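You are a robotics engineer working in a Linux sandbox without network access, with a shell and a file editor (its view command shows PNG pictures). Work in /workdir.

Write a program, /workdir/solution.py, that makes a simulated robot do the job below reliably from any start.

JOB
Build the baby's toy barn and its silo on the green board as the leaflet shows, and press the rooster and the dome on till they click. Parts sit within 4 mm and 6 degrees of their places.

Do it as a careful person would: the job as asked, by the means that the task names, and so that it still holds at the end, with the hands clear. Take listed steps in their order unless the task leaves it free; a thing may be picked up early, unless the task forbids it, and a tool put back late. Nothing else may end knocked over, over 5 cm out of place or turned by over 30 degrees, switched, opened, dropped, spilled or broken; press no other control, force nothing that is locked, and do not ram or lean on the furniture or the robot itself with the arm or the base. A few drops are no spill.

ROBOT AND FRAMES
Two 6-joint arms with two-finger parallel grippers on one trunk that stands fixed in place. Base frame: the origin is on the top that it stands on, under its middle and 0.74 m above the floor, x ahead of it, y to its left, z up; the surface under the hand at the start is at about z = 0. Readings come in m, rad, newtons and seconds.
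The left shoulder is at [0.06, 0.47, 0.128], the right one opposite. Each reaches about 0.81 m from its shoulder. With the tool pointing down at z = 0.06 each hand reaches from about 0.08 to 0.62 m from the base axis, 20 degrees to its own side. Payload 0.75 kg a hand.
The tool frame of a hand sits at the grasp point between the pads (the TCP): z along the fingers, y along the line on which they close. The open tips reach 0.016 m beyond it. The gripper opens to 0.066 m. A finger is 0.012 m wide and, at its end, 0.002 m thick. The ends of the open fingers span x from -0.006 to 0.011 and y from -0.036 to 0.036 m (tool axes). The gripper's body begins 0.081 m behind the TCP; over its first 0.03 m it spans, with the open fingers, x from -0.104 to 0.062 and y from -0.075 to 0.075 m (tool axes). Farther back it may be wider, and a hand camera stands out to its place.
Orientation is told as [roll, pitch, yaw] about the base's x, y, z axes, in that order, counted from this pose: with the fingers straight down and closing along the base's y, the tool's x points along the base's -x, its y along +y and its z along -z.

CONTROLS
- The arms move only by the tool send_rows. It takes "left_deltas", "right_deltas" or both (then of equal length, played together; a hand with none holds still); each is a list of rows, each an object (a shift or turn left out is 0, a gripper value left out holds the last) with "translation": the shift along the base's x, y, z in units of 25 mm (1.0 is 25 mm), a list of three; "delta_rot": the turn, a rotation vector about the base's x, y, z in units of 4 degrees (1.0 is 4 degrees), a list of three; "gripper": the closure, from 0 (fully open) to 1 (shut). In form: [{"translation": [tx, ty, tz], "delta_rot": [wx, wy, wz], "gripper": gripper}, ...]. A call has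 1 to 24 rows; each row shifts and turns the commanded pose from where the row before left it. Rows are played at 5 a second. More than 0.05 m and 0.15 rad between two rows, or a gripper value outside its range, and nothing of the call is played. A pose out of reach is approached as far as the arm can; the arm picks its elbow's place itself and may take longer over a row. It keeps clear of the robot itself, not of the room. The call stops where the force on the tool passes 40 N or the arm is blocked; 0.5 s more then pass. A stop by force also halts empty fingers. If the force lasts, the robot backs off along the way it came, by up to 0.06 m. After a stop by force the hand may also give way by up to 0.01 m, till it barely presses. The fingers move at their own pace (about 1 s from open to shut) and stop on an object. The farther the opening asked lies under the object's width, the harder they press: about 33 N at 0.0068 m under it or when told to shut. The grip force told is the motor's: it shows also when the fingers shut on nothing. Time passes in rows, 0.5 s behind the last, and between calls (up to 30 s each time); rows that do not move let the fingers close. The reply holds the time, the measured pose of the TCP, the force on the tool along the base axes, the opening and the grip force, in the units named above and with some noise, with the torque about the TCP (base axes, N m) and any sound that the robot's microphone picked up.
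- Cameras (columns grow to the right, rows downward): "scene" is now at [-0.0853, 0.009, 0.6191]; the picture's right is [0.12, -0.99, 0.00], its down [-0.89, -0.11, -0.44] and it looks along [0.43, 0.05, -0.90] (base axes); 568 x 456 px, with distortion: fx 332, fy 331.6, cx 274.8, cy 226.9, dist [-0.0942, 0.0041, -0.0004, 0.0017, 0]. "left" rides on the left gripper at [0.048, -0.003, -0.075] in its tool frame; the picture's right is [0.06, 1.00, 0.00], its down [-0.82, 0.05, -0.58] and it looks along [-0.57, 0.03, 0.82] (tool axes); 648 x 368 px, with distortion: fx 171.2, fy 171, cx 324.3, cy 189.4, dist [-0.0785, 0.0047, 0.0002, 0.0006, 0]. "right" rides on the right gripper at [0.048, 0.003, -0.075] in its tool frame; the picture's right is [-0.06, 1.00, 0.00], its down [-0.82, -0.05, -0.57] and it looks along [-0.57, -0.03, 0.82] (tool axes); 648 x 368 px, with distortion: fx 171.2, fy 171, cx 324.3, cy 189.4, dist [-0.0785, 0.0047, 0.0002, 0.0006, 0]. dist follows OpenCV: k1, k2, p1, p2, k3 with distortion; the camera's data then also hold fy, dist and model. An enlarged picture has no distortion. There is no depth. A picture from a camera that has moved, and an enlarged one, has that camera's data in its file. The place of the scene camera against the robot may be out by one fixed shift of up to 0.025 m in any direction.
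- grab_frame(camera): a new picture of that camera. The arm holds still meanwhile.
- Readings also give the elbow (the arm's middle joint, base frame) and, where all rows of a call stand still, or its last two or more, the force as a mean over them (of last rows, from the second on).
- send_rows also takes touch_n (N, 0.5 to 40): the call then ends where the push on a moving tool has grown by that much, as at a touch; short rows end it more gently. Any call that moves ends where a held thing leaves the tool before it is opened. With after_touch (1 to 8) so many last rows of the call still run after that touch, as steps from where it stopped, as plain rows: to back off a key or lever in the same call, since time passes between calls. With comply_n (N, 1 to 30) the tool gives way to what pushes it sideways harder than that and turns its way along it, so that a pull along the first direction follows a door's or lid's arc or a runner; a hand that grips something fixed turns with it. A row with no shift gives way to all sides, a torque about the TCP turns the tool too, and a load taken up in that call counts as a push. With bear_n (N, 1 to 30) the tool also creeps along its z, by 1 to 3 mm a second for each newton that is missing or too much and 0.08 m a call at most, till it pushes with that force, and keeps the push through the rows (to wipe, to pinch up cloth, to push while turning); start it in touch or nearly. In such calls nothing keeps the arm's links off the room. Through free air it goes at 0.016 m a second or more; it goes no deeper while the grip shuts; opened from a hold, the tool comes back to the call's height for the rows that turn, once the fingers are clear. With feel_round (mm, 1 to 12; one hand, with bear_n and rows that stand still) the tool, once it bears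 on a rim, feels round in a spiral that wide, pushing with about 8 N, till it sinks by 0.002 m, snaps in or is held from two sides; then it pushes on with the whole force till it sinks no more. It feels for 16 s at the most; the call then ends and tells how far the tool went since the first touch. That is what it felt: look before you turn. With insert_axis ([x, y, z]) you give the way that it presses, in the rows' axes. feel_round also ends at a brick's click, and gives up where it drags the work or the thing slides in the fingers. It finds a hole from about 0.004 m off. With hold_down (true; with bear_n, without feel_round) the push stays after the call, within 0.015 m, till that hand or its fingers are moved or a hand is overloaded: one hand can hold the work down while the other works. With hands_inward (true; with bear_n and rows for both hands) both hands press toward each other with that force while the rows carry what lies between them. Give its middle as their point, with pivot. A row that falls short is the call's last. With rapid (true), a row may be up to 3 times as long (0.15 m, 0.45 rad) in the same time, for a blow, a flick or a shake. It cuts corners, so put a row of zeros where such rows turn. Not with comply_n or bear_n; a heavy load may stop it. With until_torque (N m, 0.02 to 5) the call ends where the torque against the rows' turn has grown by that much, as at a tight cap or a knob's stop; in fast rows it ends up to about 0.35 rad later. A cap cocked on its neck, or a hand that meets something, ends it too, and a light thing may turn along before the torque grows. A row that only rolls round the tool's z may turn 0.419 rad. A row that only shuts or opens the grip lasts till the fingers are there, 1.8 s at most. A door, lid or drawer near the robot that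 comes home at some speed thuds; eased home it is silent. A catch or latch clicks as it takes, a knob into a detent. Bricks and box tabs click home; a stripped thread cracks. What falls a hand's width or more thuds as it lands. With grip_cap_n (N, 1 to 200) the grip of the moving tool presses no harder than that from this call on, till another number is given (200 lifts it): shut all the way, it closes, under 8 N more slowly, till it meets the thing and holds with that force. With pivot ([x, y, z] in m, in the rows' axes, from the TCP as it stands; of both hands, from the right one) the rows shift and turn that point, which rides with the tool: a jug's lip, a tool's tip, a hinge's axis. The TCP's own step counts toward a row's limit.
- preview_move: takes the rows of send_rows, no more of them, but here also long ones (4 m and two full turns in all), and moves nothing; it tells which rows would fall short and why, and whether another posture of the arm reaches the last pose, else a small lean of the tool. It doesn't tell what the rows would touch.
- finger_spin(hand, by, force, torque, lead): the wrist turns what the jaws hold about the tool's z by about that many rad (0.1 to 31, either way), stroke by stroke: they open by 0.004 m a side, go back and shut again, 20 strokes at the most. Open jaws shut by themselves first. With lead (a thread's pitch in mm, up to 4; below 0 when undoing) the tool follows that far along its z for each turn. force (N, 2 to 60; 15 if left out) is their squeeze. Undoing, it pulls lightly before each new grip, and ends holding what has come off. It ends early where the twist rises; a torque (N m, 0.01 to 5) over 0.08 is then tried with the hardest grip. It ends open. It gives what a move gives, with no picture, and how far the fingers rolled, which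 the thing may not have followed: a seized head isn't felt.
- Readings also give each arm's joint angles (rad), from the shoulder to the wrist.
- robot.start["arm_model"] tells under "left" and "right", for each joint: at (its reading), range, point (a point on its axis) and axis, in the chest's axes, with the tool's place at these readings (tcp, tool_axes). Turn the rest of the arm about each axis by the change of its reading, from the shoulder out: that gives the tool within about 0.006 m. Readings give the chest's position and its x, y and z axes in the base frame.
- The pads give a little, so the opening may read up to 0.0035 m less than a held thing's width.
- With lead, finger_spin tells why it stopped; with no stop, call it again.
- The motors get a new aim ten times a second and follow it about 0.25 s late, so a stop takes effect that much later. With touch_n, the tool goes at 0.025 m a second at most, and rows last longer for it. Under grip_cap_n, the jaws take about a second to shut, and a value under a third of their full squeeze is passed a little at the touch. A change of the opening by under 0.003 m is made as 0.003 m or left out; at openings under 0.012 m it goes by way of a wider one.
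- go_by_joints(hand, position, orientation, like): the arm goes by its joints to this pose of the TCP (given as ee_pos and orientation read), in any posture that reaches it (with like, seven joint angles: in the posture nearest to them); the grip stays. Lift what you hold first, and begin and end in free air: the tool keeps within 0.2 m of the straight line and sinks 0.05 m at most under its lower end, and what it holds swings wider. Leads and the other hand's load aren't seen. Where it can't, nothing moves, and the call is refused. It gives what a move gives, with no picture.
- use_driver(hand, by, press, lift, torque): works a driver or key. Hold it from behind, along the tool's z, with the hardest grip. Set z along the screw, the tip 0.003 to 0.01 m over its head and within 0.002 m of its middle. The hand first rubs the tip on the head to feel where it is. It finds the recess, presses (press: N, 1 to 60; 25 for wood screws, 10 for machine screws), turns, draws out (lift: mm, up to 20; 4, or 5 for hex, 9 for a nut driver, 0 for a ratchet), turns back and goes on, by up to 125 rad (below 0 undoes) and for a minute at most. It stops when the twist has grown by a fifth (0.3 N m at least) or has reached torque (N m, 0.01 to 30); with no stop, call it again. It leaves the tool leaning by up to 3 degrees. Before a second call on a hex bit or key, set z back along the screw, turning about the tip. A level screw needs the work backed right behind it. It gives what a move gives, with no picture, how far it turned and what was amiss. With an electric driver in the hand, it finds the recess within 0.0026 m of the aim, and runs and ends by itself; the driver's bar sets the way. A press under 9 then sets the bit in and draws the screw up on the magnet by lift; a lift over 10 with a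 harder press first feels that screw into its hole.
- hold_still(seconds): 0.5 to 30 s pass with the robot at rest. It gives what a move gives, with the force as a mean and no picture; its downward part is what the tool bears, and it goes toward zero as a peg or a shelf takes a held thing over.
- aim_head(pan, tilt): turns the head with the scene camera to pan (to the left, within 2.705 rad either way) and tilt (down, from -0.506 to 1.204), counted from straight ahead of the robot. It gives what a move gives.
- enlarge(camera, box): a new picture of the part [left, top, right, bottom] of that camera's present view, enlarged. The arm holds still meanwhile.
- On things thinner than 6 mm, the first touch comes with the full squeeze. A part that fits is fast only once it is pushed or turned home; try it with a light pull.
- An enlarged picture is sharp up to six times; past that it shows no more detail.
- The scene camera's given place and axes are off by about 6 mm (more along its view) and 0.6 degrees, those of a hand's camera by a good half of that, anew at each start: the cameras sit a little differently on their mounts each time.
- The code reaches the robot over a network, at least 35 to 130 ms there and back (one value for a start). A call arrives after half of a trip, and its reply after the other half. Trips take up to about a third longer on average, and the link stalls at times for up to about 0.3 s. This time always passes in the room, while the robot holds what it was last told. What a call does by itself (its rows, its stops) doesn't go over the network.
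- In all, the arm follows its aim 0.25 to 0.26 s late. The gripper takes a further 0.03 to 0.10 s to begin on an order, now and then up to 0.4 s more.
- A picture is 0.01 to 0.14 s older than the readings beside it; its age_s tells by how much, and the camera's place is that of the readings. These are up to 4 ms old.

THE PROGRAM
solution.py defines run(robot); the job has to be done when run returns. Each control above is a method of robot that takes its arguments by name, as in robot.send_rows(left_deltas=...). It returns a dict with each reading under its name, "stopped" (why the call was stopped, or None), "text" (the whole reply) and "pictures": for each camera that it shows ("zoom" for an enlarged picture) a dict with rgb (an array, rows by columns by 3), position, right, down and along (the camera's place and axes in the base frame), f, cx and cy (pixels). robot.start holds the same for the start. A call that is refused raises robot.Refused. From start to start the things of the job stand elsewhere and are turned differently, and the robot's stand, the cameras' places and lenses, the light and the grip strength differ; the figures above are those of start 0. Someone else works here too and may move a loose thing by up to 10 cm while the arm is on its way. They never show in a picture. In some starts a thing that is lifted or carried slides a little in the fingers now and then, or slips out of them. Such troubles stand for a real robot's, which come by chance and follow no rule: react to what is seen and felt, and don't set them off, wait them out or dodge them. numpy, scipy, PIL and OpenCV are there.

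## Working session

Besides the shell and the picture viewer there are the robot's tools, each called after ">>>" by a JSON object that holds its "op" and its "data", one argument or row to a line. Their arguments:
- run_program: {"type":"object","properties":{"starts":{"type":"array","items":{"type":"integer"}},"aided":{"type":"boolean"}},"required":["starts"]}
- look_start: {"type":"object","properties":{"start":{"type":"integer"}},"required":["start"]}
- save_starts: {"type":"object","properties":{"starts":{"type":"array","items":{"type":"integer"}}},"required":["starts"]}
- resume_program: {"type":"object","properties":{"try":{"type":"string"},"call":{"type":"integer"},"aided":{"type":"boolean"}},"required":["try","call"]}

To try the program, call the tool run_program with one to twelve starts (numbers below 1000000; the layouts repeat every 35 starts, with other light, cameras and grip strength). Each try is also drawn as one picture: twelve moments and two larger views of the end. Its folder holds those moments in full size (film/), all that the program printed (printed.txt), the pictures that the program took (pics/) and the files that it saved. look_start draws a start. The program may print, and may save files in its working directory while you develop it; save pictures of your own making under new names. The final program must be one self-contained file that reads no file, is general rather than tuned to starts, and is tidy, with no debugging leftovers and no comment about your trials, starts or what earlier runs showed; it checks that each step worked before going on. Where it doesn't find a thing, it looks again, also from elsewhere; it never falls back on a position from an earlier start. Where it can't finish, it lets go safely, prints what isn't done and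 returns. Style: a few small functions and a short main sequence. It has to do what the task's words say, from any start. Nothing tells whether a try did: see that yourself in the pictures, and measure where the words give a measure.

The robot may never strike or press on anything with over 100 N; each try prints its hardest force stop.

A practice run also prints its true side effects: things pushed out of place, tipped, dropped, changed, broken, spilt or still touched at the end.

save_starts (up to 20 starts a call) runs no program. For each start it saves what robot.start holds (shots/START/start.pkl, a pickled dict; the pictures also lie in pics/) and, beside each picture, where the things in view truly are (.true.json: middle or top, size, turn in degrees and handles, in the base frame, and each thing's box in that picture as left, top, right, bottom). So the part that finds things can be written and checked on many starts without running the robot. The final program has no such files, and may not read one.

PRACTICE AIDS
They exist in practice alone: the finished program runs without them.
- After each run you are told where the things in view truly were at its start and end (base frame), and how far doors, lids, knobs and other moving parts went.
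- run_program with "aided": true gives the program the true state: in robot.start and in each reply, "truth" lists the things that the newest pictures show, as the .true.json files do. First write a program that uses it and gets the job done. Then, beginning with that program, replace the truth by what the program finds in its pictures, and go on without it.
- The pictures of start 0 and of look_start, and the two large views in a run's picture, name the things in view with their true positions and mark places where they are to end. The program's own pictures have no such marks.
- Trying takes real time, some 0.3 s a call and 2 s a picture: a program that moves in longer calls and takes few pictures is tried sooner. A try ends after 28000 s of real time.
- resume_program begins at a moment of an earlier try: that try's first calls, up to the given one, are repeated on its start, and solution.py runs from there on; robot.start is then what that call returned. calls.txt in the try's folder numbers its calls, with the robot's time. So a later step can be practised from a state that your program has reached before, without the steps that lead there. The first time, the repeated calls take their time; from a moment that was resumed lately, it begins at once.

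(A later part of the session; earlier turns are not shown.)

```bash
cd /workdir; sed -n '1,32p;131,246p;313,351p' runs/018_start0/log.txt | cut -c1-250
```

```text
S001 c7 board True [198.9 101.2  33.9] yaw 9.6 up 1.00 pics 1 None
L002 c14 t17 l hand[-21.2  5.2  3.6 -1.6  0.3 -2.5] board[-0. 0. 0. 0. 0. 0.]0.98/994
L003 c17 t20 l hand[-3.5 -3.3 2.2 0.4 -0.7 0.2] board[0. -0. 0. -0. -0. -0.]0.94/975
L004 c20 t23 l hand[-0.6 0.8 -0.6 0.3 0.7 -0.1] board[-0. 0. -0. 0. 0. -0.]0.98/1049
L005 c23 t27 l hand[-0.5 -0.4 -0.5 0. -0.1 -0. ] board[0.1 -0. -0.1 0. -0. -0. ]0.99/644
L006 c29 t38 r hand[-18.4  5.1  7.8  3.8  1.3  1.7] board[-0. 0. 0. -0. 0. 0.]0.97/1037
L007 c32 t41 r hand[0.9 2.8 -2.7 -1.6 0.3 -0.1] board[-0. 0. 0. -0. -0. 0.]0.98/935
L008 c35 t43 r hand[-0.  1. -0.2 -0.2 -0.1 0.1] board[0. -0. -0. 0. 0. 0.]0.94/625
L009 c38 t47 r hand[-1.5 0.1 1.1 0.4 -0.3 -0.4] board[-0. 0. 0. 0. 0. -0.]0.99/830
S010 c42 stand True [299.5 331.4  -0.2] yaw -58.3 up 1.00 pics 1 None
S011 c43 holder True [315.5 536.6  -0.8] yaw -114.5 up 1.00 pics 1 None
S012 c44 roof True [ 385.3 -134.6    0.6] yaw 99.1 up 1.00 pics 1 None
S013 c45 drum True [ 196.2 -146.     0.6] yaw -0.5 up 1.00 pics 1 None
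S014 c46 drum True [ 173.2 -380.6    0.6] yaw 4.0 up 1.00 pics 1 None
S015 c47 dome True [ 418.7 -326.6    1.3] yaw -1.4 up 1.00 pics 1 None
S016 c48 rooster True [ 255.  -440.7    7.7] yaw -176.5 up -0.18 pics 1 None
==== STEP 1 post call 50 t59
LEG post left cost 0.0 spot False axis [ 0.  0. -1.] [-0.  -2.5 86. ]
L017 c53 t66 l hand[-4.6 0.7 -0.7 0.2 0.2 -0. ] holde[-0. -0.2 0.1 -0.  0.  0.1]0.99/182 post[0.2 -0.2 -0.1 0.  0.1 0.2]0.94/140
L018 c56 t68 l hand[-0.1 -0.3 -0.4 0.1 0.1 -0.2] holde[-0. -0. -0. 0. -0. -0.]0.99/180 post[-0.1 -0.1 0.2 -0.2 -0. -0.2]0.93/134
     settle 0 y1.0
L019 c60 t74 l hand[0.2 0.3 -0.1 -0. -0. -0. ] post[-0.1 -0.5 -0.2 0.5 0.1 0.1]0.88/122
L020 c64 t85 l hand[0.9 -0.4 0.4 0.3 0.1 0.6] board[0.1 0.1 -0.1 -0. -0. -0. ]0.95/464 post[0. -0.2 0.2 0.2 0.1 -0. ]0.89/122
   miss [-1.4 -1.2 18.4  0.6 -0.1  0.5]
     settle 3 y-3.4 y2.1 y-1.4 a0.5
L021 c70 t90 l hand[-0.4 0.1 0.5 -0.1 -0.1 -0.1] board[-0.  0.4 0.1 0.  0.  0.2]0.88/146 post[-0.  0.1 -0. -0.1 0. -0. ]0.87/122
   miss [ 0.1 -0.1  0.7  0.6 -0.1 -0.3]
L022 c73 t92 l hand[0.2 0.3 0. -0.  0.1 0. ] board[0.1 -0.4 -0.  0. -0. -0. ]0.91/101 post[-1.1 0.2 0.1 -0.2 -0.8 -0. ]0.84/108
   sunk [-0.3  1.  -6.8  1.  -0.2 -0.2] F [0.2 2.8 0.8]
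   lower [-0.3  1.   7.2  1.  -0.2 -0.2] F [0.2 2.8 0.8]
L023 c76 t94 l hand[0.1 0.2 -0.1 -0.1 0. -0. ] board[0. -0.2 -0.  0. -0. -0. ]0.83/93 post[0.8 0.3 -0. -0.2 0.6 -0. ]0.88/104
   lower [-0.4  0.7  0.1  0.6 -0.1  0.1] F [-0.1 -1.4  6.4]
     settle 3 x2.3 b1.3 y2.7 b1.1
L067 c238 t278 l hand[-0.1 0.  0.3 0.1 0.  0. ] board[-0. 0. 0. -0. 0. 0.]0.93/429 end w[0.  0.  0.2 -0. -0.  0. ]0.75/227 post[0.1 -0.1 -0. -0.1 -0.1 -0.1]0.94/132 post[-0.1 -0.  0.  0. -0. -0. ]1.00/170
   miss [ 0.5 -0.1 -0.5  0.   1.7 -0.2]
L068 c241 t281 l hand[0.2 -0. -0.2 0.  0.  0. ] board[0.1 0. -0. -0. -0. -0. ]0.94/388 end w[0.  0. -0.3 -0. -0. -0. ]0.83/201 post[0.  0. -0. -0.3 0.1 -0.2]0.98/103 post[-0.1 -0.  0.  0.  0.1 -0.1]0.99/170
   sunk [-0.7  0.1 -7.   0.1  2.6 -0. ] F [-0.9  0.5  0.7]
   lower [-0.7 -0.9 66.4 -0.  -0.1 -0.1] F [-0.1  6.3 -1.9]
L069 c245 t286 l hand[-0.2 0.2 -0.3 -0.  0. -0. ] board[0. 0. 0. -0. -0. -0.]0.96/268 end w[0.1 0. -0.2 -0.  0. -0.1]0.87/126 post[-0.  0. -0.  0.4 0.2 -0.1]0.95/105 post[0.  0.  0. -0.  0. -0.1]0.99/162
   lower [ 0.   0.3 36.6  0.   0.  -0.1] F [-0.1 -1.4  2.5]
L070 c248 t289 l hand[0.2 -0.3 -0.1 0. -0.1 -0. ] board[-0. -0.2 0. -0.  0. -0. ]0.94/177 end w[0.4 0.1 -0.2 -0.1 0.2 0. ]0.84/95 post[0.  0.1 -0.  0. -0.2 0.1]0.97/100 post[-0. -0.1 0.  0.  0. -0.2]0.98/164
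   lower [-0.4  0.3  6.5  0.1  0.2  0. ] F [ 0.3 -0.6  2.3]
L071 c251 t291 l hand[0. -0.1 0.2 -0. -0.  0. ] board[-0.1 -0.1 -0. -0.  0.  0. ]0.93/169 end w[0.3 0. -0.  0.  0.1 0.1]0.81/77 post[-0. 0. -0. 0. -0. -0.]0.98/101 post[0. -0.1 0.  0.2 -0. -0. ]0.96/166
   lower [ 0.8  0.2 -0.1  0.1  0.3 -0. ] F [ 0.6  1.  13.1]
L072 c255 t296 l hand[-0.1 0.4 0.1 -0.1 0.1 -0. ] board[0.  0.2 0. -0.1 -0.  0. ]0.93/296 end w[-0.1 -0.6 -0.2 0.1 0.1 0.1]0.89/126
PLACED end wall [ 1.4  0.2 -0.3  0.   0.4  0.1]
==== STEP 7 end wall call 255 t296
LEG end wall left cost 1.5 spot False axis [ 0.  0. -1.] [ 2.5  0.  73. ]
L073 c258 t300 l hand[-0.2 0.5 -0.9 0.  0. -0.1] stand[0.1 0.1 -0.2 0.  0. -0. ]0.90/806 end w[-0.4 0.4 0.2 0.3 0.3 0.4]0.79/266
L074 c261 t303 l hand[-0.1 0.1 -0.  0.1 -0.1 -0. ] stand[0.2 0.1 -0.3 -0.  0.  0. ]0.94/739 end w[0.  0.1 0.2 0.3 -0. -0.2]0.79/228
     settle 0 x-1.4
L075 c266 t309 l hand[0.2 -0.3 0.2 0.  0.  0. ] end w[0.2 0.2 0.2 -0. -0.1 0.2]0.82/240
L076 c269 t313 l hand[0. -0.2 0.3 -0.1 0.1 0.1] board[0.1 -0.1 -0.2 0. -0.  0.1]0.92/503 end w[-0.2 -0.2 0.8 0.1 -0.1 0. ]0.71/226
   miss [ 0.4 -2.1 20.  -0.6  8.5  0.1]
     settle 0 y0.6
L077 c272 t316 l hand[0.4 -0.2 0.1 -0.  0. -0. ] board[0.2 0.2 0.  0.  0. -0. ]0.86/376 end w[-0.1 0.2 0.1 -0.1 0.1 -0. ]0.70/261 post[-0.2 0.4 -0.  0.2 -0.6 -0.3]0.84/317 post[-0.  0.  0.  0.1 -0.1 0. ]0.97/208
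   miss [ 0.2  1.7 -0.3 -0.5 -0.1  0.5]
     settle 4 y7.8 y-2.8 y3.3 y1.2 y0.6
L078 c278 t321 l hand[-0. -0.3 0.2 0.1 -0.1 0. ] board[0.1 -0. -0. -0.  0. -0. ]0.87/379 end w[0.  0.1 0.1 -0.1 0.1 -0. ]0.71/261 post[-0.  0.1 0.  0.  0. -0.1]0.83/309 post[-0. -0. 0. 0. 0. 0.]0.92/206
   miss [-0.2  0.1 -0.3 -0.3  0.1  0.1]
L079 c281 t324 l hand[0.  0.4 -0.5 -0.  0.  0. ] board[-0. -0. -0. -0. 0. 0.]0.85/358 end w[-0.1 0.1 0.1 -0.  0.  0. ]0.69/251 post[-0.  0. -0.  0.  0.1 -0. ]0.83/293 post[-0. -0.  0.  0.  0. -0.1]0.97/192
   sunk [-1.6  0.1 -7.8 -0.6  1.1  0.2] F [-1.5  2.3 -0.3]
   miss [ 0.7 -0.1 -2.5 -0.3  2.  -0.3]
     settle 0 z-1.7
L080 c283 t324 l hand[0. -0.1 -0.1 0.  0.  0. ] board[-0. 0. 0. -0. 0. 0.]0.92/348 end w[0.2 0.  0. -0.  0.  0. ]0.71/249 post[-0.1 -0. -0. -0.  0. -0. ]0.82/290 post[-0.1 0.1 0.  0. -0. -0. ]0.97/192
   miss [ 0.6  0.1 -2.7 -0.3  2.  -0.3]
     settle 0 z-1.8
L081 c285 t324 l hand[0. -0. -0. 0. 0. 0.] board[0. 0. 0. 0. 0. 0.]0.89/348 end w[0.  0.1 0. -0. -0. -0. ]0.70/248 post[-0. -0. -0. -0. 0. -0.]0.82/291 post[-0.1 0.  0.  0.  0. -0. ]0.98/194
   miss [ 0.6  0.2 -2.8 -0.3  2.  -0.2]
     settle 0 z-1.8
L082 c287 t324 l hand[0. -0. -0. 0. 0. -0.] board[-0. -0. 0. 0. 0. -0.]0.90/348 end w[-0. 0. -0. -0. -0. 0.]0.73/242 post[-0. -0. -0. -0. 0. 0.]0.83/294 post[-0.1 0.  0. -0.  0.  0. ]0.97/193
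   miss [ 0.6  0.2 -2.9 -0.2  2.  -0.3]
     settle 0 z-1.9
L083 c289 t324 l hand[0.1 0. -0.1 0.  0.  0. ] board[-0.1 0. -0.1 0.  0.  0. ]0.91/349 end w[0.1 0. -0. -0.  0. -0. ]0.73/242 post[-0. -0. -0. -0.  0.1 -0. ]0.83/294 post[-0.1 0.  0. -0.  0.1 0. ]0.96/193
   miss [ 0.6  0.2 -2.9 -0.1  2.  -0.3]
     settle 5 z-1.9 y4.0 y7.6 y3.8 b1.5 b1.5
L084 c296 t334 l hand[-0.5 -0.2 0.3 -0.2 0.1 -0. ] board[0. -0.1 0.  0. -0. -0. ]0.91/347 end w[0.  0. -0.6 -0.  0.1 0. ]0.72/240 post[-0. -0.1 0.  0. -0.1 0.5]0.82/282 post[0. -0.1 0. -0.  0.1 -0. ]0.98/184
L085 c299 t336 l hand[0.3 -0.1 -0.1 0.2 0. -0.1] board[-0.2 0.1 0.1 -0.1 -0. -0.1]0.90/296 end w[-0.1 -0.1 0.4 0. -0.1 -0. ]0.68/196 post[-0.  0. -0. -0.6 0.1 -0.5]0.88/259 post[-0. -0. -0.  0.2 0. -0.1]0.96/177
   sunk [ -1.5   0.1 -10.3  -0.8   3.1  -0.1] F [-2.9  3.9 -1.6]
   lower [ 0.6 -1.1 66.6  0.  -0.1 -0. ] F [-1.9  6.  -3.4]
L086 c303 t341 l hand[0.  0.7 -0.3 -0.1 0.  0.1] board[0.2 -0.1 -0.  0.1 0.  0.1]0.98/270 end w[0.1 0. -0.3 -0.  0.2 0.1]0.74/143 post[0.2 -0.1 0.  0.7 -0.1 -0.4]0.95/256 post[0.  0.2 0.  1.1 -0.  0.2]0.97/138
   lower [ 1.4  0.  36.3  0.   0.  -0.1] F [ 0.3 -1.   2.7]
L087 c306 t344 l hand[0. -0.2 0.3 0. -0.1 -0. ] board[0. -0.1 -0.1 -0.  0. -0. ]0.98/221 end w[-0.2 0. -0. -0. -0.3 0. ]0.94/95 post[0.1 -0.1 0. -0.1 0.  0.5]0.94/189 post[0. -0.4 0. -1.1 0.1 -0.3]0.96/168
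   lower [ 0.5  0.9  6.5  0.1 -0.2 -0. ] F [-0.3 -1.5  2.2]
L088 c309 t347 l hand[-0.2 -0.1 0.1 -0.1 0. -0. ] board[-0.2 0. -0.1 0.  0. -0. ]0.95/215 end w[-1.4 0.1 0.3 -0. -0.3 0.2]0.85/93 post[0. -0.  0. -0. -0.  0.1]0.92/192 post[0. -0.2 0. -0.1 0. -0.3]0.96/156
   lower [ 2.6  1.  -0.7  0.1 -0.5 -0.3] F [ 1.6 -1.4  8.9]
L089 c313 t351 l hand[0.3 -0. -0.1 0. -0. -0. ] board[0. 0. 0. 0. -0. -0.]0.97/300 end w[0.1 0.7 -0.4 0.1 -0. -0.1]0.88/163
PLACED end wall [ 1.9  1.1 -1.1  0.1 -0.4 -0.3]
==== STEP 8 door wall call 313 t351
LEG door wall left cost 0.0 spot False axis [ 0.  0. -1.] [ 2.5  0.  73. ]
L090 c316 t355 l hand[0.2 0.2 -0.1 0.1 -0. -0. ] stand[0.2 0.1 -0.3 0.1 0.  0. ]0.94/805 door [-0.1 -0.1 0.2 -0. -0.2 -0.1]0.99/281
L091 c319 t357 l hand[-0.2 -0.2 0.1 -0. -0.  0. ] stand[0. 0. 0. 0. -0. 0.]0.94/704 door [-0.1 -0.2 0. -0.1 0.1 0.1]0.98/236
     settle 0 x-1.3
L092 c324 t363 l hand[-0.4 0.1 0.1 -0. -0. -0.1] door [-0.1 0.2 -0.7 0. -0.  0.2]0.94/239
L093 c327 t368 l hand[-0.  0.9 -0.2 -0.  0.1 0.1] board[-0.1 -0.1 -0.  0. -0.1 -0.1]0.96/274 door [-1.2 0.1 0.6 -0.1 -0.8 0. ]0.80/177
   miss [ 0.1  2.6 16.9  0.4  5.  -0.1]
     settle 0 z-0.8
L094 c330 t371 l hand[-0.  0.2 0.1 -0. -0.1 -0.1] board[0.1 0.2 -0.  0. -0.  0. ]0.95/184 door [0.3 0.1 0.1 -0.1 0.3 -0. ]0.87/163 post[-0.1 -0.2 0. -0.3 -0.1 -0.1]0.89/207 post[-0.  0.2 0. -0.6 -0. -0.2]0.63/27
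   miss [ 0.4  0.  -1.   0.3  0.4  0.1]
L095 c333 t373 l hand[0.2 0.1 0.3 0. -0.1 0.1] board[0. -0.1 0.  0.  0. -0. ]0.93/178 door [-1.2 0.2 0.6 -0.2 -0.6 -0.1]0.72/228 post[-0.2 -0.  0. -0.  0.1 -0.3]0.96/225 post[0. -0.2 0.  0.3 0.  0.1]0.41/17
   sunk [ 1.2  0.6 -7.5  0.9 -0.4  0.5] F [ 1.2 -1.7  1.9]
   miss [ 3.1  0.4  1.5  1.1 -0.2  0.1]
     settle 6 x3.9 y1.6 y-2.0 y4.8 y-5.5 y1.2 a0.7
L096 c341 t380 l hand[0.1 0.1 -0.3 0.  0.  0. ] board[-0.1 0.  0.1 0.  0.  0. ]0.95/172 door [-1.7 -0.1 0.5 0. -0.9 -0.1]0.68/228 post[-0.1 0.  0. -0.1 -0.9 -0. ]0.92/238 post[0. -0.1 0.  0.1 0.  0.1]0.57/7
   miss [ 2.   0.5 -0.9  0.9 -0.6  0.1]
     settle 6 x2.5 x1.2 y4.0 y-1.6 y4.5 y-2.2 z-0.6
L097 c349 t387 l hand[0. -0. -0.1 -0.1 0.1 -0.1] board[-0.4 -0.1 0.1 0. -0.2 -0. ]0.96/169 door [-0.5 0.1 0.3 -0.2 -0.3 0. ]0.72/227 post[-0.1 -0. -0. -0. -0.5 0.1]0.86/239 post[0. -0.1 -0.  0.1 0.  0. ]0.75/4
   miss [ 0.9 -0.1 -1.5  0.6 -0.2 -0.2]
L098 c352 t389 l hand[0.4 0.1 0.1 -0.  0.2 0. ] board[0.1 0.  0.1 0. -0.2 -0. ]0.98/169 door [0.1 -0.  0.5 -0. -0.1 -0.1]0.85/158 post[0.  0.1 -0. -0.2 -0.1 0.3]0.92/239 post[0. -0. -0. 0. 0. -0.]0.00/0
   sunk [ 0.9  0.8 -6.   1.3  0.1 -0.2] F [-0.6  1.3  0.5]
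   lower [ 1.  -0.3 66.2 -0.1  0.   0.1] F [ 2.  -7.7  1.2]
L099 c356 t395 l hand[0.2 -0. -0.3 -0.1 0. -0.1] board[-0.6 -0.1 0.1 -0. -0.1 -0. ]0.82/149 door [0.6 0. 0.1 0. 0.5 0.2]0.84/145 post[-0. -0.1 -0.  0.1 -0.2 0.1]0.81/258 post[0.1 -0.  0. -0.  0.8 0. ]0.73/15
   lower [ 1.4 -0.5 37.1 -0.2  0.6 -0.3] F [ 0.2 -0.5  2.3]
L100 c359 t398 l hand[0.8 -0.2 -0.  0.1 0.1 -0. ] board[-1.3 -0.2 0.1 0. -0.1 0. ]0.86/116 door [1.8 -0. -0.9 0.  0.2 -0. ]0.71/161 post[0.1 -0.  0. -0.1 0.2 0. ]0.70/246 post[0.1 0.  0. -0.1 0.9 0. ]0.77/22
   lower [ 3.3  0.1  6.8 -0.   0.2 -0.1] F [ 1.7 -1.8  3.7]
L101 c362 t400 l hand[0.6 0.  0.1 -0. -0.1 0. ] board[1.5 0.1 0.1 0. -0.1 -0.1]0.90/118 door [-0.6 -0. -0.1 -0.1 -0.6 0.1]0.71/159 post[0. -0.1 -0.  0.1 -0.1 -0.1]0.71/234 post[-0.  0. -0. -0.1 -0.2 -0. ]0.85/27
   lower [ 3.4 -1.   0.2 -0.2 -0.5  0.1] F [3.1 0.1 3.3]
L102 c366 t405 l hand[-1.4 0.1 0.1 0.2 -0.4 0.2] board[1.7 0.5 -0.3 0.  0.2 0.1]0.90/214 door [-0. -0.2 -0.3 0. -0.1 0. ]0.51/245
PLACED door wall [ 3.4 -1.2 -0.1 -0.1 -0.6  0.1]
==== STEP 9 roof call 366 t405
LEG roof right cost 0.3 spot False axis [-0.  -0.4 -0.9] [ 0.   1.  83.3]
L103 c370 t415 r hand[-1.7 -1.6 -0.2 -0.1 -0.  0. ] roof[-0.5 0.1 0.5 -0.  0.1 -0.1]0.76/753
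L104 c373 t417 r hand[0.2 -0.1 0.2 -0.  0.  0.1] roof[0.1 0.1 0.1 0. -0.1 0.1]0.81/713
     settle 1 x-1.3 x-1.2
L105 c379 t424 r hand[-0.2 0.1 -0.1 0.1 0.1 0. ] roof[0.7 -0.2 -0.4 -0.1 0.7 -0.3]0.77/621
L106 c382 t429 r hand[0.1 0.4 -0.6 -0.2 -0.2 -0.1] board[-0.7 -0.4 -0.3 0.1 0.1 -0.1]0.90/152 roof[-1.  0.1 0.5 0. -1.1 0.1]0.90/552
   miss [-2.3 -1.  17.4 -0.1  0.3 -0.1]
     settle 6 z-4.4 z-3.6 z-3.8 z-2.6 z-3.2 z-2.9 z-1.3
L107 c391 t438 r hand[-0.6 0.2 2.1 0.1 -0.1 -0. ] board[0.6 0.5 -0.1 0.  0.  0.1]0.87/79 roof[0.8 0.5 -0.9 -0.3 0.8 0.1]0.86/563
   miss [ 1.9  1.2  0.7  0.2  0.3 -0.3]
     settle 7 x3.8 z1.5 z2.9 z2.7 z3.4 y1.6 z1.7 z1.4
L108 c400 t446 r hand[-0.2 -0.6 -0.1 0.1 0.1 -0. ] board[-0.5 -0.3 -0.2 0.1 0. -0.1]0.89/74 roof[-0.4 -0.2 0.5 0.1 -0.3 -0.1]0.84/561
   miss [-0.1  0.1  1.8  0.1  0.9  0.1]
L109 c403 t448 r hand[0.3 0.1 -0.5 -0. -0. -0.1] board[0. -0.1 -0.1 0.  0. -0.1]0.88/89 roof[-0.1 -0.1 0.2 0. -0.1 0. ]0.92/545
   sunk [-0.1 -1.4 -3.2  0.1  0.6  0.1] F [-0.8 -5.5 -0.5]
   lower [-0.1 -1.4  2.8  0.1  0.6  0.1] F [-0.8 -5.5 -0.5]
L110 c406 t450 r hand[-0.3 0.2 0.8 0.1 -0. -0. ] board[0.5 0.5 0. -0.  0.  0.1]0.93/81 roof[1.5 0.8 -1.3 -0.5 1.4 0.2]0.84/559
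   lower [ 1.6 -0.   2.5  0.8 -0.5 -0.3] F [2.9 7.6 0.2]
L111 c409 t452 r hand[0.2 -0.1 -0.1 -0.1 0.  0.1] board[-0.6 -0.5 -0.1 0.1 0. -0.1]0.99/81 roof[0.2 0.2 0.2 -0.1 0.2 0.1]0.88/566
   lower [ 0.3  0.   2.8 -0.1 -0.1 -0.1] F [ 1.7 10.6  3.8]
L112 c412 t454 r hand[-0.1 -0.4 0.1 -0.1 0.1 -0. ] board[-0.1 -0.1 -0.1 -0. -0. -0.2]0.96/82 roof[1.2 0.4 -0.5 -0.2 1.1 0.3]0.88/564
   lower [-0.2 -0.8  2.1  0.4 -0.4 -0.1] F [2.1 7.3 8.7]
L113 c415 t456 r hand[0.2 0.2 -0.3 -0.  0. -0.1] board[-0. -0. -0.1 0.  0.  0.1]0.96/79 roof[0.3 0.1 -0.2 -0.  0.3 0.1]0.88/580
   lower [-0.4  0.1  2.5 -0.1 -0.2 -0.5] F [ 3.9 10.1  4.5]
L114 c418 t458 r hand[0.2 0.3 0.1 -0.  0.1 0.1] board[0.  0.2 -0.1 -0.  0. -0. ]0.96/80 roof[0.8 0.4 -0.6 -0.2 0.8 0.2]0.88/583
   lower [-0.1 -0.3  2.   0.2 -0.4 -0.6] F [3.6 5.2 8.4]
L115 c421 t460 r hand[-0.2 -0. -0.3 -0. -0. -0.1] board[-0.1 -0. -0.1 0.  0.  0.1]0.96/74 roof[0.3 0.1 -0.2 -0.1 0.2 0.1]0.91/587
   lower [ 0.2 -0.3  2.3 -0.  -0.2 -0.3] F [ 2.4 10.7  5.3]
     settle 0 x-1.2
L146 c573 t641 l hand[0.2 0.3 -0.  0.1 -0. -0.1] drum[-0.5 0.1 0.3 -0.1 -0.  0.1]0.74/273
L147 c576 t644 l hand[-0.7 -0.5 -0.1 -0.1 -0.  0. ] board[0.1 -0.1 -0. -0. -0. -0. ]0.95/398 drum[0.  0.1 -0.1 0. -0.1 -0. ]0.79/304
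   miss [ 1.   0.7 16.9 -0.5 -0.1 -0.1]
     settle 0 y0.4
L148 c579 t647 l hand[-0.  0.2 -0.2 0. -0.1 -0. ] board[0.2 0.2 0. -0.  0. -0. ]0.95/212 drum[0.  0. -0.1 0.1 0.1 -0. ]0.80/303
   miss [-0.1  0.1  0.1  0.2  0.2 -0.1]
L149 c582 t650 l hand[0.3 -0.1 -0.2 0.1 0.  0.1] board[-0.  0. -0.1 -0. -0.  0. ]0.98/198 drum[0.1 -0. -0.1 0. -0. -0. ]0.79/298
   sunk [-0.1  0.7 -9.5 -0.7  0.5  0.1] F [0.5 1.3 2.4]
   lower [-0.1  0.7 98.3 -0.7  0.5  0.1] F [0.5 1.3 2.4]
L150 c585 t653 l hand[-0.4 -0.2 0.8 0. -0.1 0.1] board[0. -0.2 0. -0. -0.  0.1]0.96/196 drum[-0.1 -0.1 0.2 0.1 -0.1 -0.1]0.75/257
   lower [ 0.2  0.1 66.3 -0.   0.3  0. ] F [0.  0.1 1.8]
L151 c588 t656 l hand[0.2 0.1 0.1 0.1 0. -0.1] board[-0. -0. -0. -0. 0. 0.]0.85/215 drum[-0.1 0.  0.2 -0.1 -0.1 0. ]0.69/206
   lower [ 0.3  0.5 36.1  0.1  0.2 -0.1] F [ 1.4 -0.5  1.4]
L152 c591 t659 l hand[-0.  0.1 0.2 0. -0.  0.1] board[-0.  0.  0.  0.  0. -0.1]0.92/204 drum[-0.  0.1 0.1 -0. -0.  0. ]0.62/170
   lower [ 0.   0.2  5.5  0.1  0.2 -0. ] F [ 0.9 -0.3  2.1]
L153 c594 t661 l hand[-0.2 -0.2 0.2 0.1 -0.1 -0. ] board[-0.1 -0. -0.  0.  0. -0. ]0.95/201 drum[-0.1 -0.1 0.1 0. -0.2 -0. ]0.55/166
   lower [ 0.3  0.6  0.3 -0.1  0.   0.2] F [0.9 2.5 5.9]
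L154 c598 t666 l hand[-0.2 -0.1 -0.5 -0.1 -0.2 -0. ] board[0.2 0.1 0.  0.  0. -0. ]0.94/283 drum[0.1 0.2 -0.3 0.1 -0.1 0. ]0.74/170
PLACED drum [ 0.   0.6  0.  -0.   0.1  0.2]
==== STEP 12 drum call 598 t666
LEG drum left cost 2.4 spot False axis [ 0.5 -0.4 -0.8] [-4.7  3.9 38.2]
L155 c602 t675 l hand[0.8 0.3 -0.5 -0. -0. -0. ] drum[-0. -0.2 0.4 -0.4 -0.3 -0.4]0.72/139
L156 c605 t677 l hand[0.1 -0.1 0.  0.1 -0.  0.1] drum[-0.2 -0.1 0. -0.  0.1 -0. ]0.86/147
     settle 1 z1.4 z1.4
L157 c611 t684 l hand[-0.1 0.3 0.3 -0.1 -0.1 -0.1] drum[-1.4 0.1 -0.9 -0. -2.  0. ]0.94/72
L158 c615 t696 l hand[-0.1 -0.2 0.2 0.3 0.2 0.2] board[-0.1 -0.1 -0.1 -0. -0.  0. ]0.93/232 drum[0.8 0.1 0.7 -0.1 1.4 -0. ]0.88/219
   miss [ 0.9  1.1 17.3 -1.3 -0.8  0.1]
     settle 0 z-0.8
L159 c618 t699 l hand[-0.2 0.2 0.2 -0. -0. -0.1] board[0.1 0. -0. -0. -0.1 0. ]0.96/69 drum[0.2 0.1 0.1 -0.1 0.3 -0.1]0.95/218
   miss [ 0.2 -0.2 -1.  -0.3 -0.4 -0.2]
L160 c621 t701 l hand[0. -0.  0.2 0.1 -0.  0. ] board[-0. -0. -0. 0. -0. 0.]0.96/70 drum[-0.3 0. -0.2 -0. -0.9 -0. ]0.90/216
   sunk [-0.1  0.  -9.4 -0.2  0.9 -0.3] F [1.4 0.2 1.3]
   lower [-0.1  0.  50.4 -0.2  0.9 -0.3] F [1.4 0.2 1.3]
L161 c624 t704 l hand[0.2 -0.1 -0.3 -0.1 -0.1 0.1] board[0.  0.  0.1 0.  0. -0.1]1.00/95 drum[-0.1 -0. -0.2 0. -0.2 0. ]0.92/177
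   lower [ 0.   1.1 19.6  0.3  0.3  0.2] F [ 2.1 -0.2  2.2]
L162 c627 t707 l hand[-0.2 0.1 -0.1 -0.1 -0.2 0.1] board[-0.2 -0.  0.1 0.  0. -0. ]0.90/151 drum[-0.3 -0. -0.2 0. -0.6 0. ]0.95/132
   lower [-0.2  0.8 -0.4  0.5 -0.1  0.2] F [1.1 1.1 6.7]
L163 c631 t711 l hand[-0.4 0.3 0.3 0. -0.1 -0.1] board[0.2 0. -0.1 -0.  0.  0. ]0.87/149 drum[-0.2 -0.1 0.2 0.2 -0.1 0. ]0.68/209
```

```bash
cd /workdir; grep -v settle runs/018_start0/log.txt | sed -n '216,246p;320,346p' | cut -c1-200; cat runs/018_start0/printed.txt | tail -40
```

```text
L115 c421 t460 r hand[-0.2 -0. -0.3 -0. -0. -0.1] board[-0.1 -0. -0.1 0.  0.  0.1]0.96/74 roof[0.3 0.1 -0.2 -0.1 0.2 0.1]0.91/587
   lower [ 0.2 -0.3  2.3 -0.  -0.2 -0.3] F [ 2.4 10.7  5.3]
L116 c424 t462 r hand[0. -0.  0.  0.1 0.1 0.1] board[-0.  0.1 -0.  0.  0. -0. ]0.97/74 roof[0.7 0.3 -0.4 -0.1 0.6 0.2]0.91/582
   lower [ 0.  -0.2  2.1  0.2 -0.2 -0.6] F [2.8 7.4 8. ]
L117 c427 t464 r hand[0.3 0.  0.2 -0. -0.  0. ] board[-0.1 -0.1 -0.  0.  0. -0. ]0.96/76 roof[0.5 0.1 -0.3 -0.  0.5 0.1]0.91/585
Mishap: the roof sticks on its way down
==== RECOVER call 427 t464
==== STEP 9 roof call 441 t477
L118 c443 t477 r hand[-2.3 0.2 0.1 -0.2 0.1 -0. ] roof[-0.3 -0.3 -0.  0. -0.2 -0.2]0.90/386
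L119 c446 t483 r hand[0.3 0. -0.6 0.2 -0.1 0.1] board[0. -0.1 -0.1 0. -0. -0. ]0.94/140 roof[0.2 0.1 0. 0. 0.1 0.2]0.87/621
   miss [ 1.8 -1.7 14.2  0.6 -0.   0.2]
L120 c459 t496 r hand[-0.3 -0.4 1. -0.1 0.1 -0.1] board[-0.1 -0.2 -0.1 0.1 0. -0.1]1.00/63 roof[0.1 -0.1 0.  0.1 0.1 -0.1]0.91/585
   miss [ 0.6  0.6 -0.4  0.1  0.5  0.1]
L121 c462 t498 r hand[-0.1 -0.2 0.1 -0. -0. -0. ] board[-0.1 0. -0.  0.  0.  0. ]0.97/74 roof[-0.1 -0.1 -0.  0. -0.  0. ]0.92/584
   sunk [ 1.2  0.8 -2.3  0.4  0.4  0.3] F [-2.1 -6.7 -4.5]
   miss [ 2.   2.   3.3  1.  -0.1  0. ]
L122 c473 t508 r hand[0.1 0.5 -0.2 -0.  0.1 0.1] board[-0.1 -0.1 -0.1 0.1 0.  0. ]0.98/62 roof[-0.1 -0.1 0.1 0. -0.1 -0. ]0.90/584
   miss [ 0.1 -0.7 -0.7  0.5  0.5  0.1]
L123 c476 t511 r hand[-0.1 -0.2 -0.2 0. -0.1 0. ] board[-0.2 0.1 0.1 -0.1 0. -0.1]0.96/77 roof[-0.2 0.  0.1 -0. -0.2 -0. ]0.89/582
   sunk [ 0.7 -1.3 -4.2  0.4  0.  -0. ] F [-1.9 -9.3 -0.7]
   lower [ 0.7 -1.3  1.8  0.4  0.  -0. ] F [-1.9 -9.3 -0.7]
L124 c479 t513 r hand[-0.  0.2 0.1 -0.1 0.  0. ] board[0.1 -0.1 -0.1 0.  0.  0. ]0.99/76 roof[0.2 -0. -0.2 0.  0.3 0. ]0.92/583
   lower [ 0.7 -1.4  1.9  0.  -0.1  0.1] F [ 1.7 10.   1.8]
L125 c482 t515 r hand[-0. -0.1 0.2 -0.1 0.  0. ] board[-0. -0. -0. 0. 0. 0.]0.99/75 roof[0.8 -0.1 -0.5 0.1 0.7 0.1]0.92/581
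   lower [ 0.7 -0.5  1.7  0.4  0.1 -0.2] F [2.4 9.4 2.8]
L126 c485 t517 r hand[-0.1 0. -0.  0.1 0. -0. ] board[-0.  0.1 -0.  0.  0.  0. ]0.99/73 roof[0.7 -0.1 -0.5 0.1 0.6 0.1]0.92/577
   lower [ 0.4  0.2  1.5  0.2 -0.2 -0.7] F [3.  9.5 4.1]
L127 c488 t519 r hand[0.1 0. -0.2 -0.2 -0.  0. ] board[-0.1 -0.  0.  0.  0. -0. ]0.99/73 roof[0.7 0.2 -0.5 -0.1 0.6 0. ]0.93/571
   lower [ 0.5 -0.   1.3  0.3 -0.2 -0.4] F [1.3 3.7 2.8]
L128 c492 t524 r hand[0.2 0.2 0.4 0.3 -0.1 -0. ] board[0.4 0.4 -0. -0.1 0.  0.2]0.93/291 roof[-0.3 -0.3 -0.3 0.1 -0. -0.3]0.87/773
PLACED roof [ 0.8  0.2  1.   0.2 -0.1 -0.7]
L168 c661 t772 l hand[1.4 0.3 0. -0.  0.1 -0.1] dome[0.7 0.1 0.4 0.1 0. 0. ]1.00/92
L169 c664 t773 l hand[0.3 -0.3 -0.2 0.  0. -0.1] dome[-0.1 0.  0.2 0. -0. -0. ]1.00/92
L170 c671 t781 l hand[-0.3 0.  0.2 -0. -0.1 0. ] dome[-0.5 0.2 0.1 -0.1 -0.5 0. ]0.83/88
L171 c674 t786 l hand[-0.1 -0.6 0.  0.1 -0. -0.1] board[-0. -0. -0.1 0. -0.  0. ]0.92/234 dome[0. -0.  0.  0.  0.4 0. ]0.94/107
   miss [-0.6  3.4 18.8 -0.9  0.7 -0.2]
L172 c680 t792 l hand[0.3 0.1 -0.2 -0.  0.  0.2] board[-0.2 0.  0.1 -0. -0.1 -0. ]0.97/69 dome[-0.  0.  0. -0. -0.1 0. ]0.89/104
   miss [-0.6  1.  -1.8 -0.2  0.2  0.1]
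L173 c684 t794 l hand[-0.1 0.2 0.3 -0.  0. -0.1] board[0.2 0. -0.1 -0.  0.  0. ]0.99/68 dome[-0.  0.  0. -0.  0.1 0. ]0.85/104
   miss [-0.1  0.2 -1.6 -0.4  0.2  0.1]
L174 c687 t796 l hand[0.3 -0.1 -0.2 0. -0.  0.1] board[-0.1 -0.1 0.1 -0. -0. -0. ]1.00/67 dome[-0. -0.  0. -0. -0.2 0. ]0.86/101
   sunk [-0.2  0.6 -7.8 -0.7  0.7  0.2] F [-1.9  3.8 -2.3]
   push 0 [-0.5  0.7  1.2 -0.5  0.6  0.1] F [ 3.1 -3.3  4.6]
   push 3 [-0.4  0.7  0.7 -0.1  0.1  0. ] F [ 3.1 -3.9 12.2]
   push 6 [-0.4  0.7  0.7 -0.1  0.1  0. ] F [ 2.6 -2.8 14.5]
   push 9 [-0.6  0.9  0.3  0.   0.2  0.1] F [ 3.7 -5.5 16.3]
   push 12 [-0.7  0.9  0.3  0.2  0.3  0.1] F [ 4.2 -4.4 16.9]
   push 15 [-0.8  0.9  0.2  0.3  0.4  0. ] F [ 3.4 -2.6 17.4]
   push 18 [-0.8  0.9  0.1  0.3  0.4  0. ] F [ 4.4 -2.  17.4]
   push 21 [-0.8  0.9  0.   0.3  0.4  0.1] F [ 3.9 -3.5 22.1]
   push 24 [-0.9  0.7 -0.5  0.3  0.4  0.1] F [ 2.7 -2.  21.2]
   push 27 [-1.2  0.5 -3.5  0.1  0.9 -0.1] F [ 3.6 -4.1 21.7]
   push 30 [-1.5 -0.3 -7.8 -0.   1.3 -0.2] F [ 4.7 -5.  24.2]
  SOUND c699 heard: snap
   push 33 [-1.6 -0.  -9.6  0.2  1.4 -0.4] F [ 3.4 -2.  26.9]
L175 c704 t813 l hand[-0.6 -0.2 0.3 0. -0.1 0. ] board[0.2 -0. -0.1 -0.  0.1 0. ]0.97/75 dome[-0.2 -1. -0.6 0. -0. -0. ]0.56/107
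PLACED dome [ -0.3  -0.2 -10.6  -0.    1.1  -0.6]
Mishap: the dome does not sit in its place
Mishap: the roof sticks on its way down
Mishap: the dome does not sit in its place
Stopped: neither arm can get at the dome
Not done: ['dome']
```

```bash
cd /workdir; grep -v settle runs/018_start2/log.txt | cut -c1-330 | grep -n -E "====|Mishap|STOP|SOUND|PLACED|LEG|HAND|Stopped|Not done|push" | sed -n '13,90p' | cut -c1-260
```

```text
74:PLACED post [-0.4 -0.6 -0.5 -0.2 -0.1 -0.1]
75:==== STEP 4 post call 168 t175
76:LEG post left cost 0.0 spot False axis [ 0.  0. -1.] [ 2.5  0.  86. ]
90:PLACED post [-0.1  0.3 -0.3  0.2 -0.   0.1]
91:==== STEP 5 window wall call 197 t209
92:LEG window wall left cost 4.0 spot False axis [ 0.6  0.  -0.8] [ 0.3  0.  73.9]
115:PLACED window wall [ 0.1  0.6 -0.7 -0.2  0.5  0.3]
116:==== STEP 6 end wall call 256 t270
117:LEG end wall left cost 2.1 spot False axis [ 0.4  0.  -0.9] [ 1.1  0.  73.8]
140:PLACED end wall [-0.6  0.8 -0.6  0.  -0.4 -0.2]
141:==== STEP 7 end wall call 298 t314
142:LEG end wall left cost 1.5 spot False axis [ 0.  0. -1.] [ 2.5  0.  73. ]
165:PLACED end wall [ 1.3  0.4 -0.8  0.   0.2 -0.2]
166:==== STEP 8 door wall call 342 t359
167:LEG door wall left cost 0.1 spot False axis [ 0.2  0.  -1. ] [ 1.8  0.  73.5]
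190:PLACED door wall [ 3.1 -0.7 -0.1  0.2 -1.5 -0.1]
191:==== STEP 9 roof call 387 t406
192:LEG roof right cost 0.1 spot False axis [ 0.   0.2 -1. ] [ 0.   0.8 83.3]
196:  STOPPED c400 t426.9 stopped in row 4 (right hand): the held thing left the tool; the commanded pose is now the measured one | left_ee_pos: [0.2508, 0.4966, 0.3333] left_contact_force: [0.2, -1.6, 0.1] left_width: 0.0228 right_ee_pos: [0.4353, -0.36, 0.22
197:Mishap: the right arm was stopped: stopped in row 4 (right hand): the held thing left the tool; the commanded pose is now the measured one
198:==== RECOVER call 400 t427
200:==== STEP 9 roof call 418 t441
201:LEG roof right cost 0.1 spot False axis [ 0.   0.2 -1. ] [ 0.   0.8 83.3]
222:PLACED roof [0.1 0.1 0.  0.2 0.  0.1]
223:==== STEP 10 rooster call 461 t484
224:LEG rooster right cost 7.9 spot False axis [ 0.  -1.   0.2] [-0.  11.3  6.6]
228:HANDOVER direct inf pass 2.8
243:   push 0 [-1.5  0.5  6.8 -0.5  0.6 -0.3] F [-0.4 -6.7 14.2]
244:   push 3 [-1.5  0.5  6.8 -0.3  0.8 -0.3] F [-1.4 -3.  13.6]
245:   push 6 [-0.9  0.3  6.7 -0.3  0.7 -0.4] F [-1.3  1.8 12. ]
246:   push 9 [-0.9  0.2  6.7 -0.1  0.7 -0.1] F [ 0.4 -0.7 14.8]
247:   push 12 [-0.8  0.1  6.5 -0.1  0.7 -0.1] F [ 0.1 -7.6 20.2]
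248:   push 15 [-0.7 -0.3  6.4  0.1  0.7 -0.3] F [-0.2  2.4 14.9]
249:   push 18 [-0.6 -0.3  6.4  0.1  0.7 -0. ] F [ 0.3 -0.6 20.1]
250:   push 21 [-0.6 -0.5  6.3  0.1  0.7 -0. ] F [-0.5  3.8 18.2]
251:   push 24 [ 0.8  0.   5.2 -0.   0.6 -0.3] F [ 0.6 -3.7 24.9]
252:   push 27 [ 1.2 -0.2  4.9 -0.1  0.5 -0.2] F [-2.2  5.3 21.3]
253:   push 30 [ 1.8  0.1  4.3 -0.1  0.6  0. ] F [-1.  -3.9 31. ]
254:   push 33 [ 2.1 -0.2 -0.8 -0.6  0.2 -0.2] F [-0.5 -3.5 33.4]
255:  STOPPED c529 t559.0 stopped in row 2 (left hand): the force on the tool passed its limit at 40 N (the readings are from after the stop); the commanded pose is now the measured one | left_ee_pos: [0.2957, -0.0114, 0.2187] left_contact_force: [-1.3, 1.1, 1
256:Mishap: the left arm was stopped: stopped in row 2 (left hand): the force on the tool passed its limit at 40 N (the readings are from after the stop); the commanded pose is now the measured one
257:==== RECOVER call 529 t559
258:==== STEP 10 rooster call 542 t570
266:   push 0 [-0.6  0.1  6.3 -0.4  0.3  0.1] F [ 2.7 -7.9 15.1]
267:   push 3 [-0.5  0.2  6.3 -0.3  0.4 -0. ] F [ 1.8 -7.1 17.7]
268:   push 6 [-0.4 -0.1  6.2 -0.3  0.4 -0. ] F [ 2.5 -8.1 18.5]
269:   push 9 [ 0.  -0.4  6.3  0.   0.4  0.1] F [-2.2  5.5  9.5]
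270:   push 12 [-0.  -0.3  6.3  0.   0.4  0.1] F [ 0.2  1.7 13.8]
271:   push 15 [ 0.1 -0.3  6.3 -0.3  0.2  0.3] F [-1.3  7.5 12.1]
272:   push 18 [-0.4  0.1  6.3 -0.2  0.3  0.3] F [ 1.1  1.1 22.3]
273:   push 21 [-0.4 -0.   6.2 -0.2  0.3  0.4] F [ 0.5  0.2 25. ]
274:   push 24 [-0.4 -0.   6.2 -0.2  0.3  0.5] F [ 1.  -0.8 27.7]
275:   push 27 [-0.4 -0.   6.1 -0.2  0.3  0.5] F [ 2.1 -2.7 31.4]
276:   push 30 [ 0.1 -0.3  6.  -0.2  0.4  0.3] F [-2.   8.6 22.2]
277:   push 33 [-0.2  0.1  5.9 -0.1  0.4  0.3] F [ 1.5 -4.  39.5]
278:  STOPPED c565 t593.5 stopped in row 2 (left hand): the force on the tool passed its limit at 40 N (the readings are from after the stop); the commanded pose is now the measured one | left_ee_pos: [0.2989, -0.0128, 0.2279] left_contact_force: [-0.9, 0.5, 1
279:Mishap: the left arm was stopped: stopped in row 2 (left hand): the force on the tool passed its limit at 40 N (the readings are from after the stop); the commanded pose is now the measured one
280:==== RECOVER call 565 t594
281:==== STEP 10 rooster call 578 t604
283:HANDOVER direct 3.5 pass inf
285:Mishap: the board or the rooster is not where it was
286:==== RECOVER call 582 t609
287:==== STEP 10 rooster call 595 t621
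289:HANDOVER direct 4.0 pass inf
291:Mishap: the board or the rooster is not where it was
292:==== RECOVER call 599 t626
293:==== STEP 10 rooster call 612 t639
295:HANDOVER direct 4.3 pass inf
297:Mishap: the board or the rooster is not where it was
298:==== RECOVER call 616 t644
299:==== STEP 10 rooster call 629 t656
301:HANDOVER direct 4.1 pass inf
303:Mishap: the board or the rooster is not where it was
304:==== RECOVER call 633 t661
305:==== STEP 10 rooster call 646 t673
307:HANDOVER direct inf pass inf
309:LEG rooster left cost 2.5 spot False axis [-0.6  0.  -0.8] [ 3.9 -0.  36.6]
319:   push 0 [-0.8  0.5  6.8 -0.2  0.4 -0.3] F [-0.6 -7.4 12.9]
```

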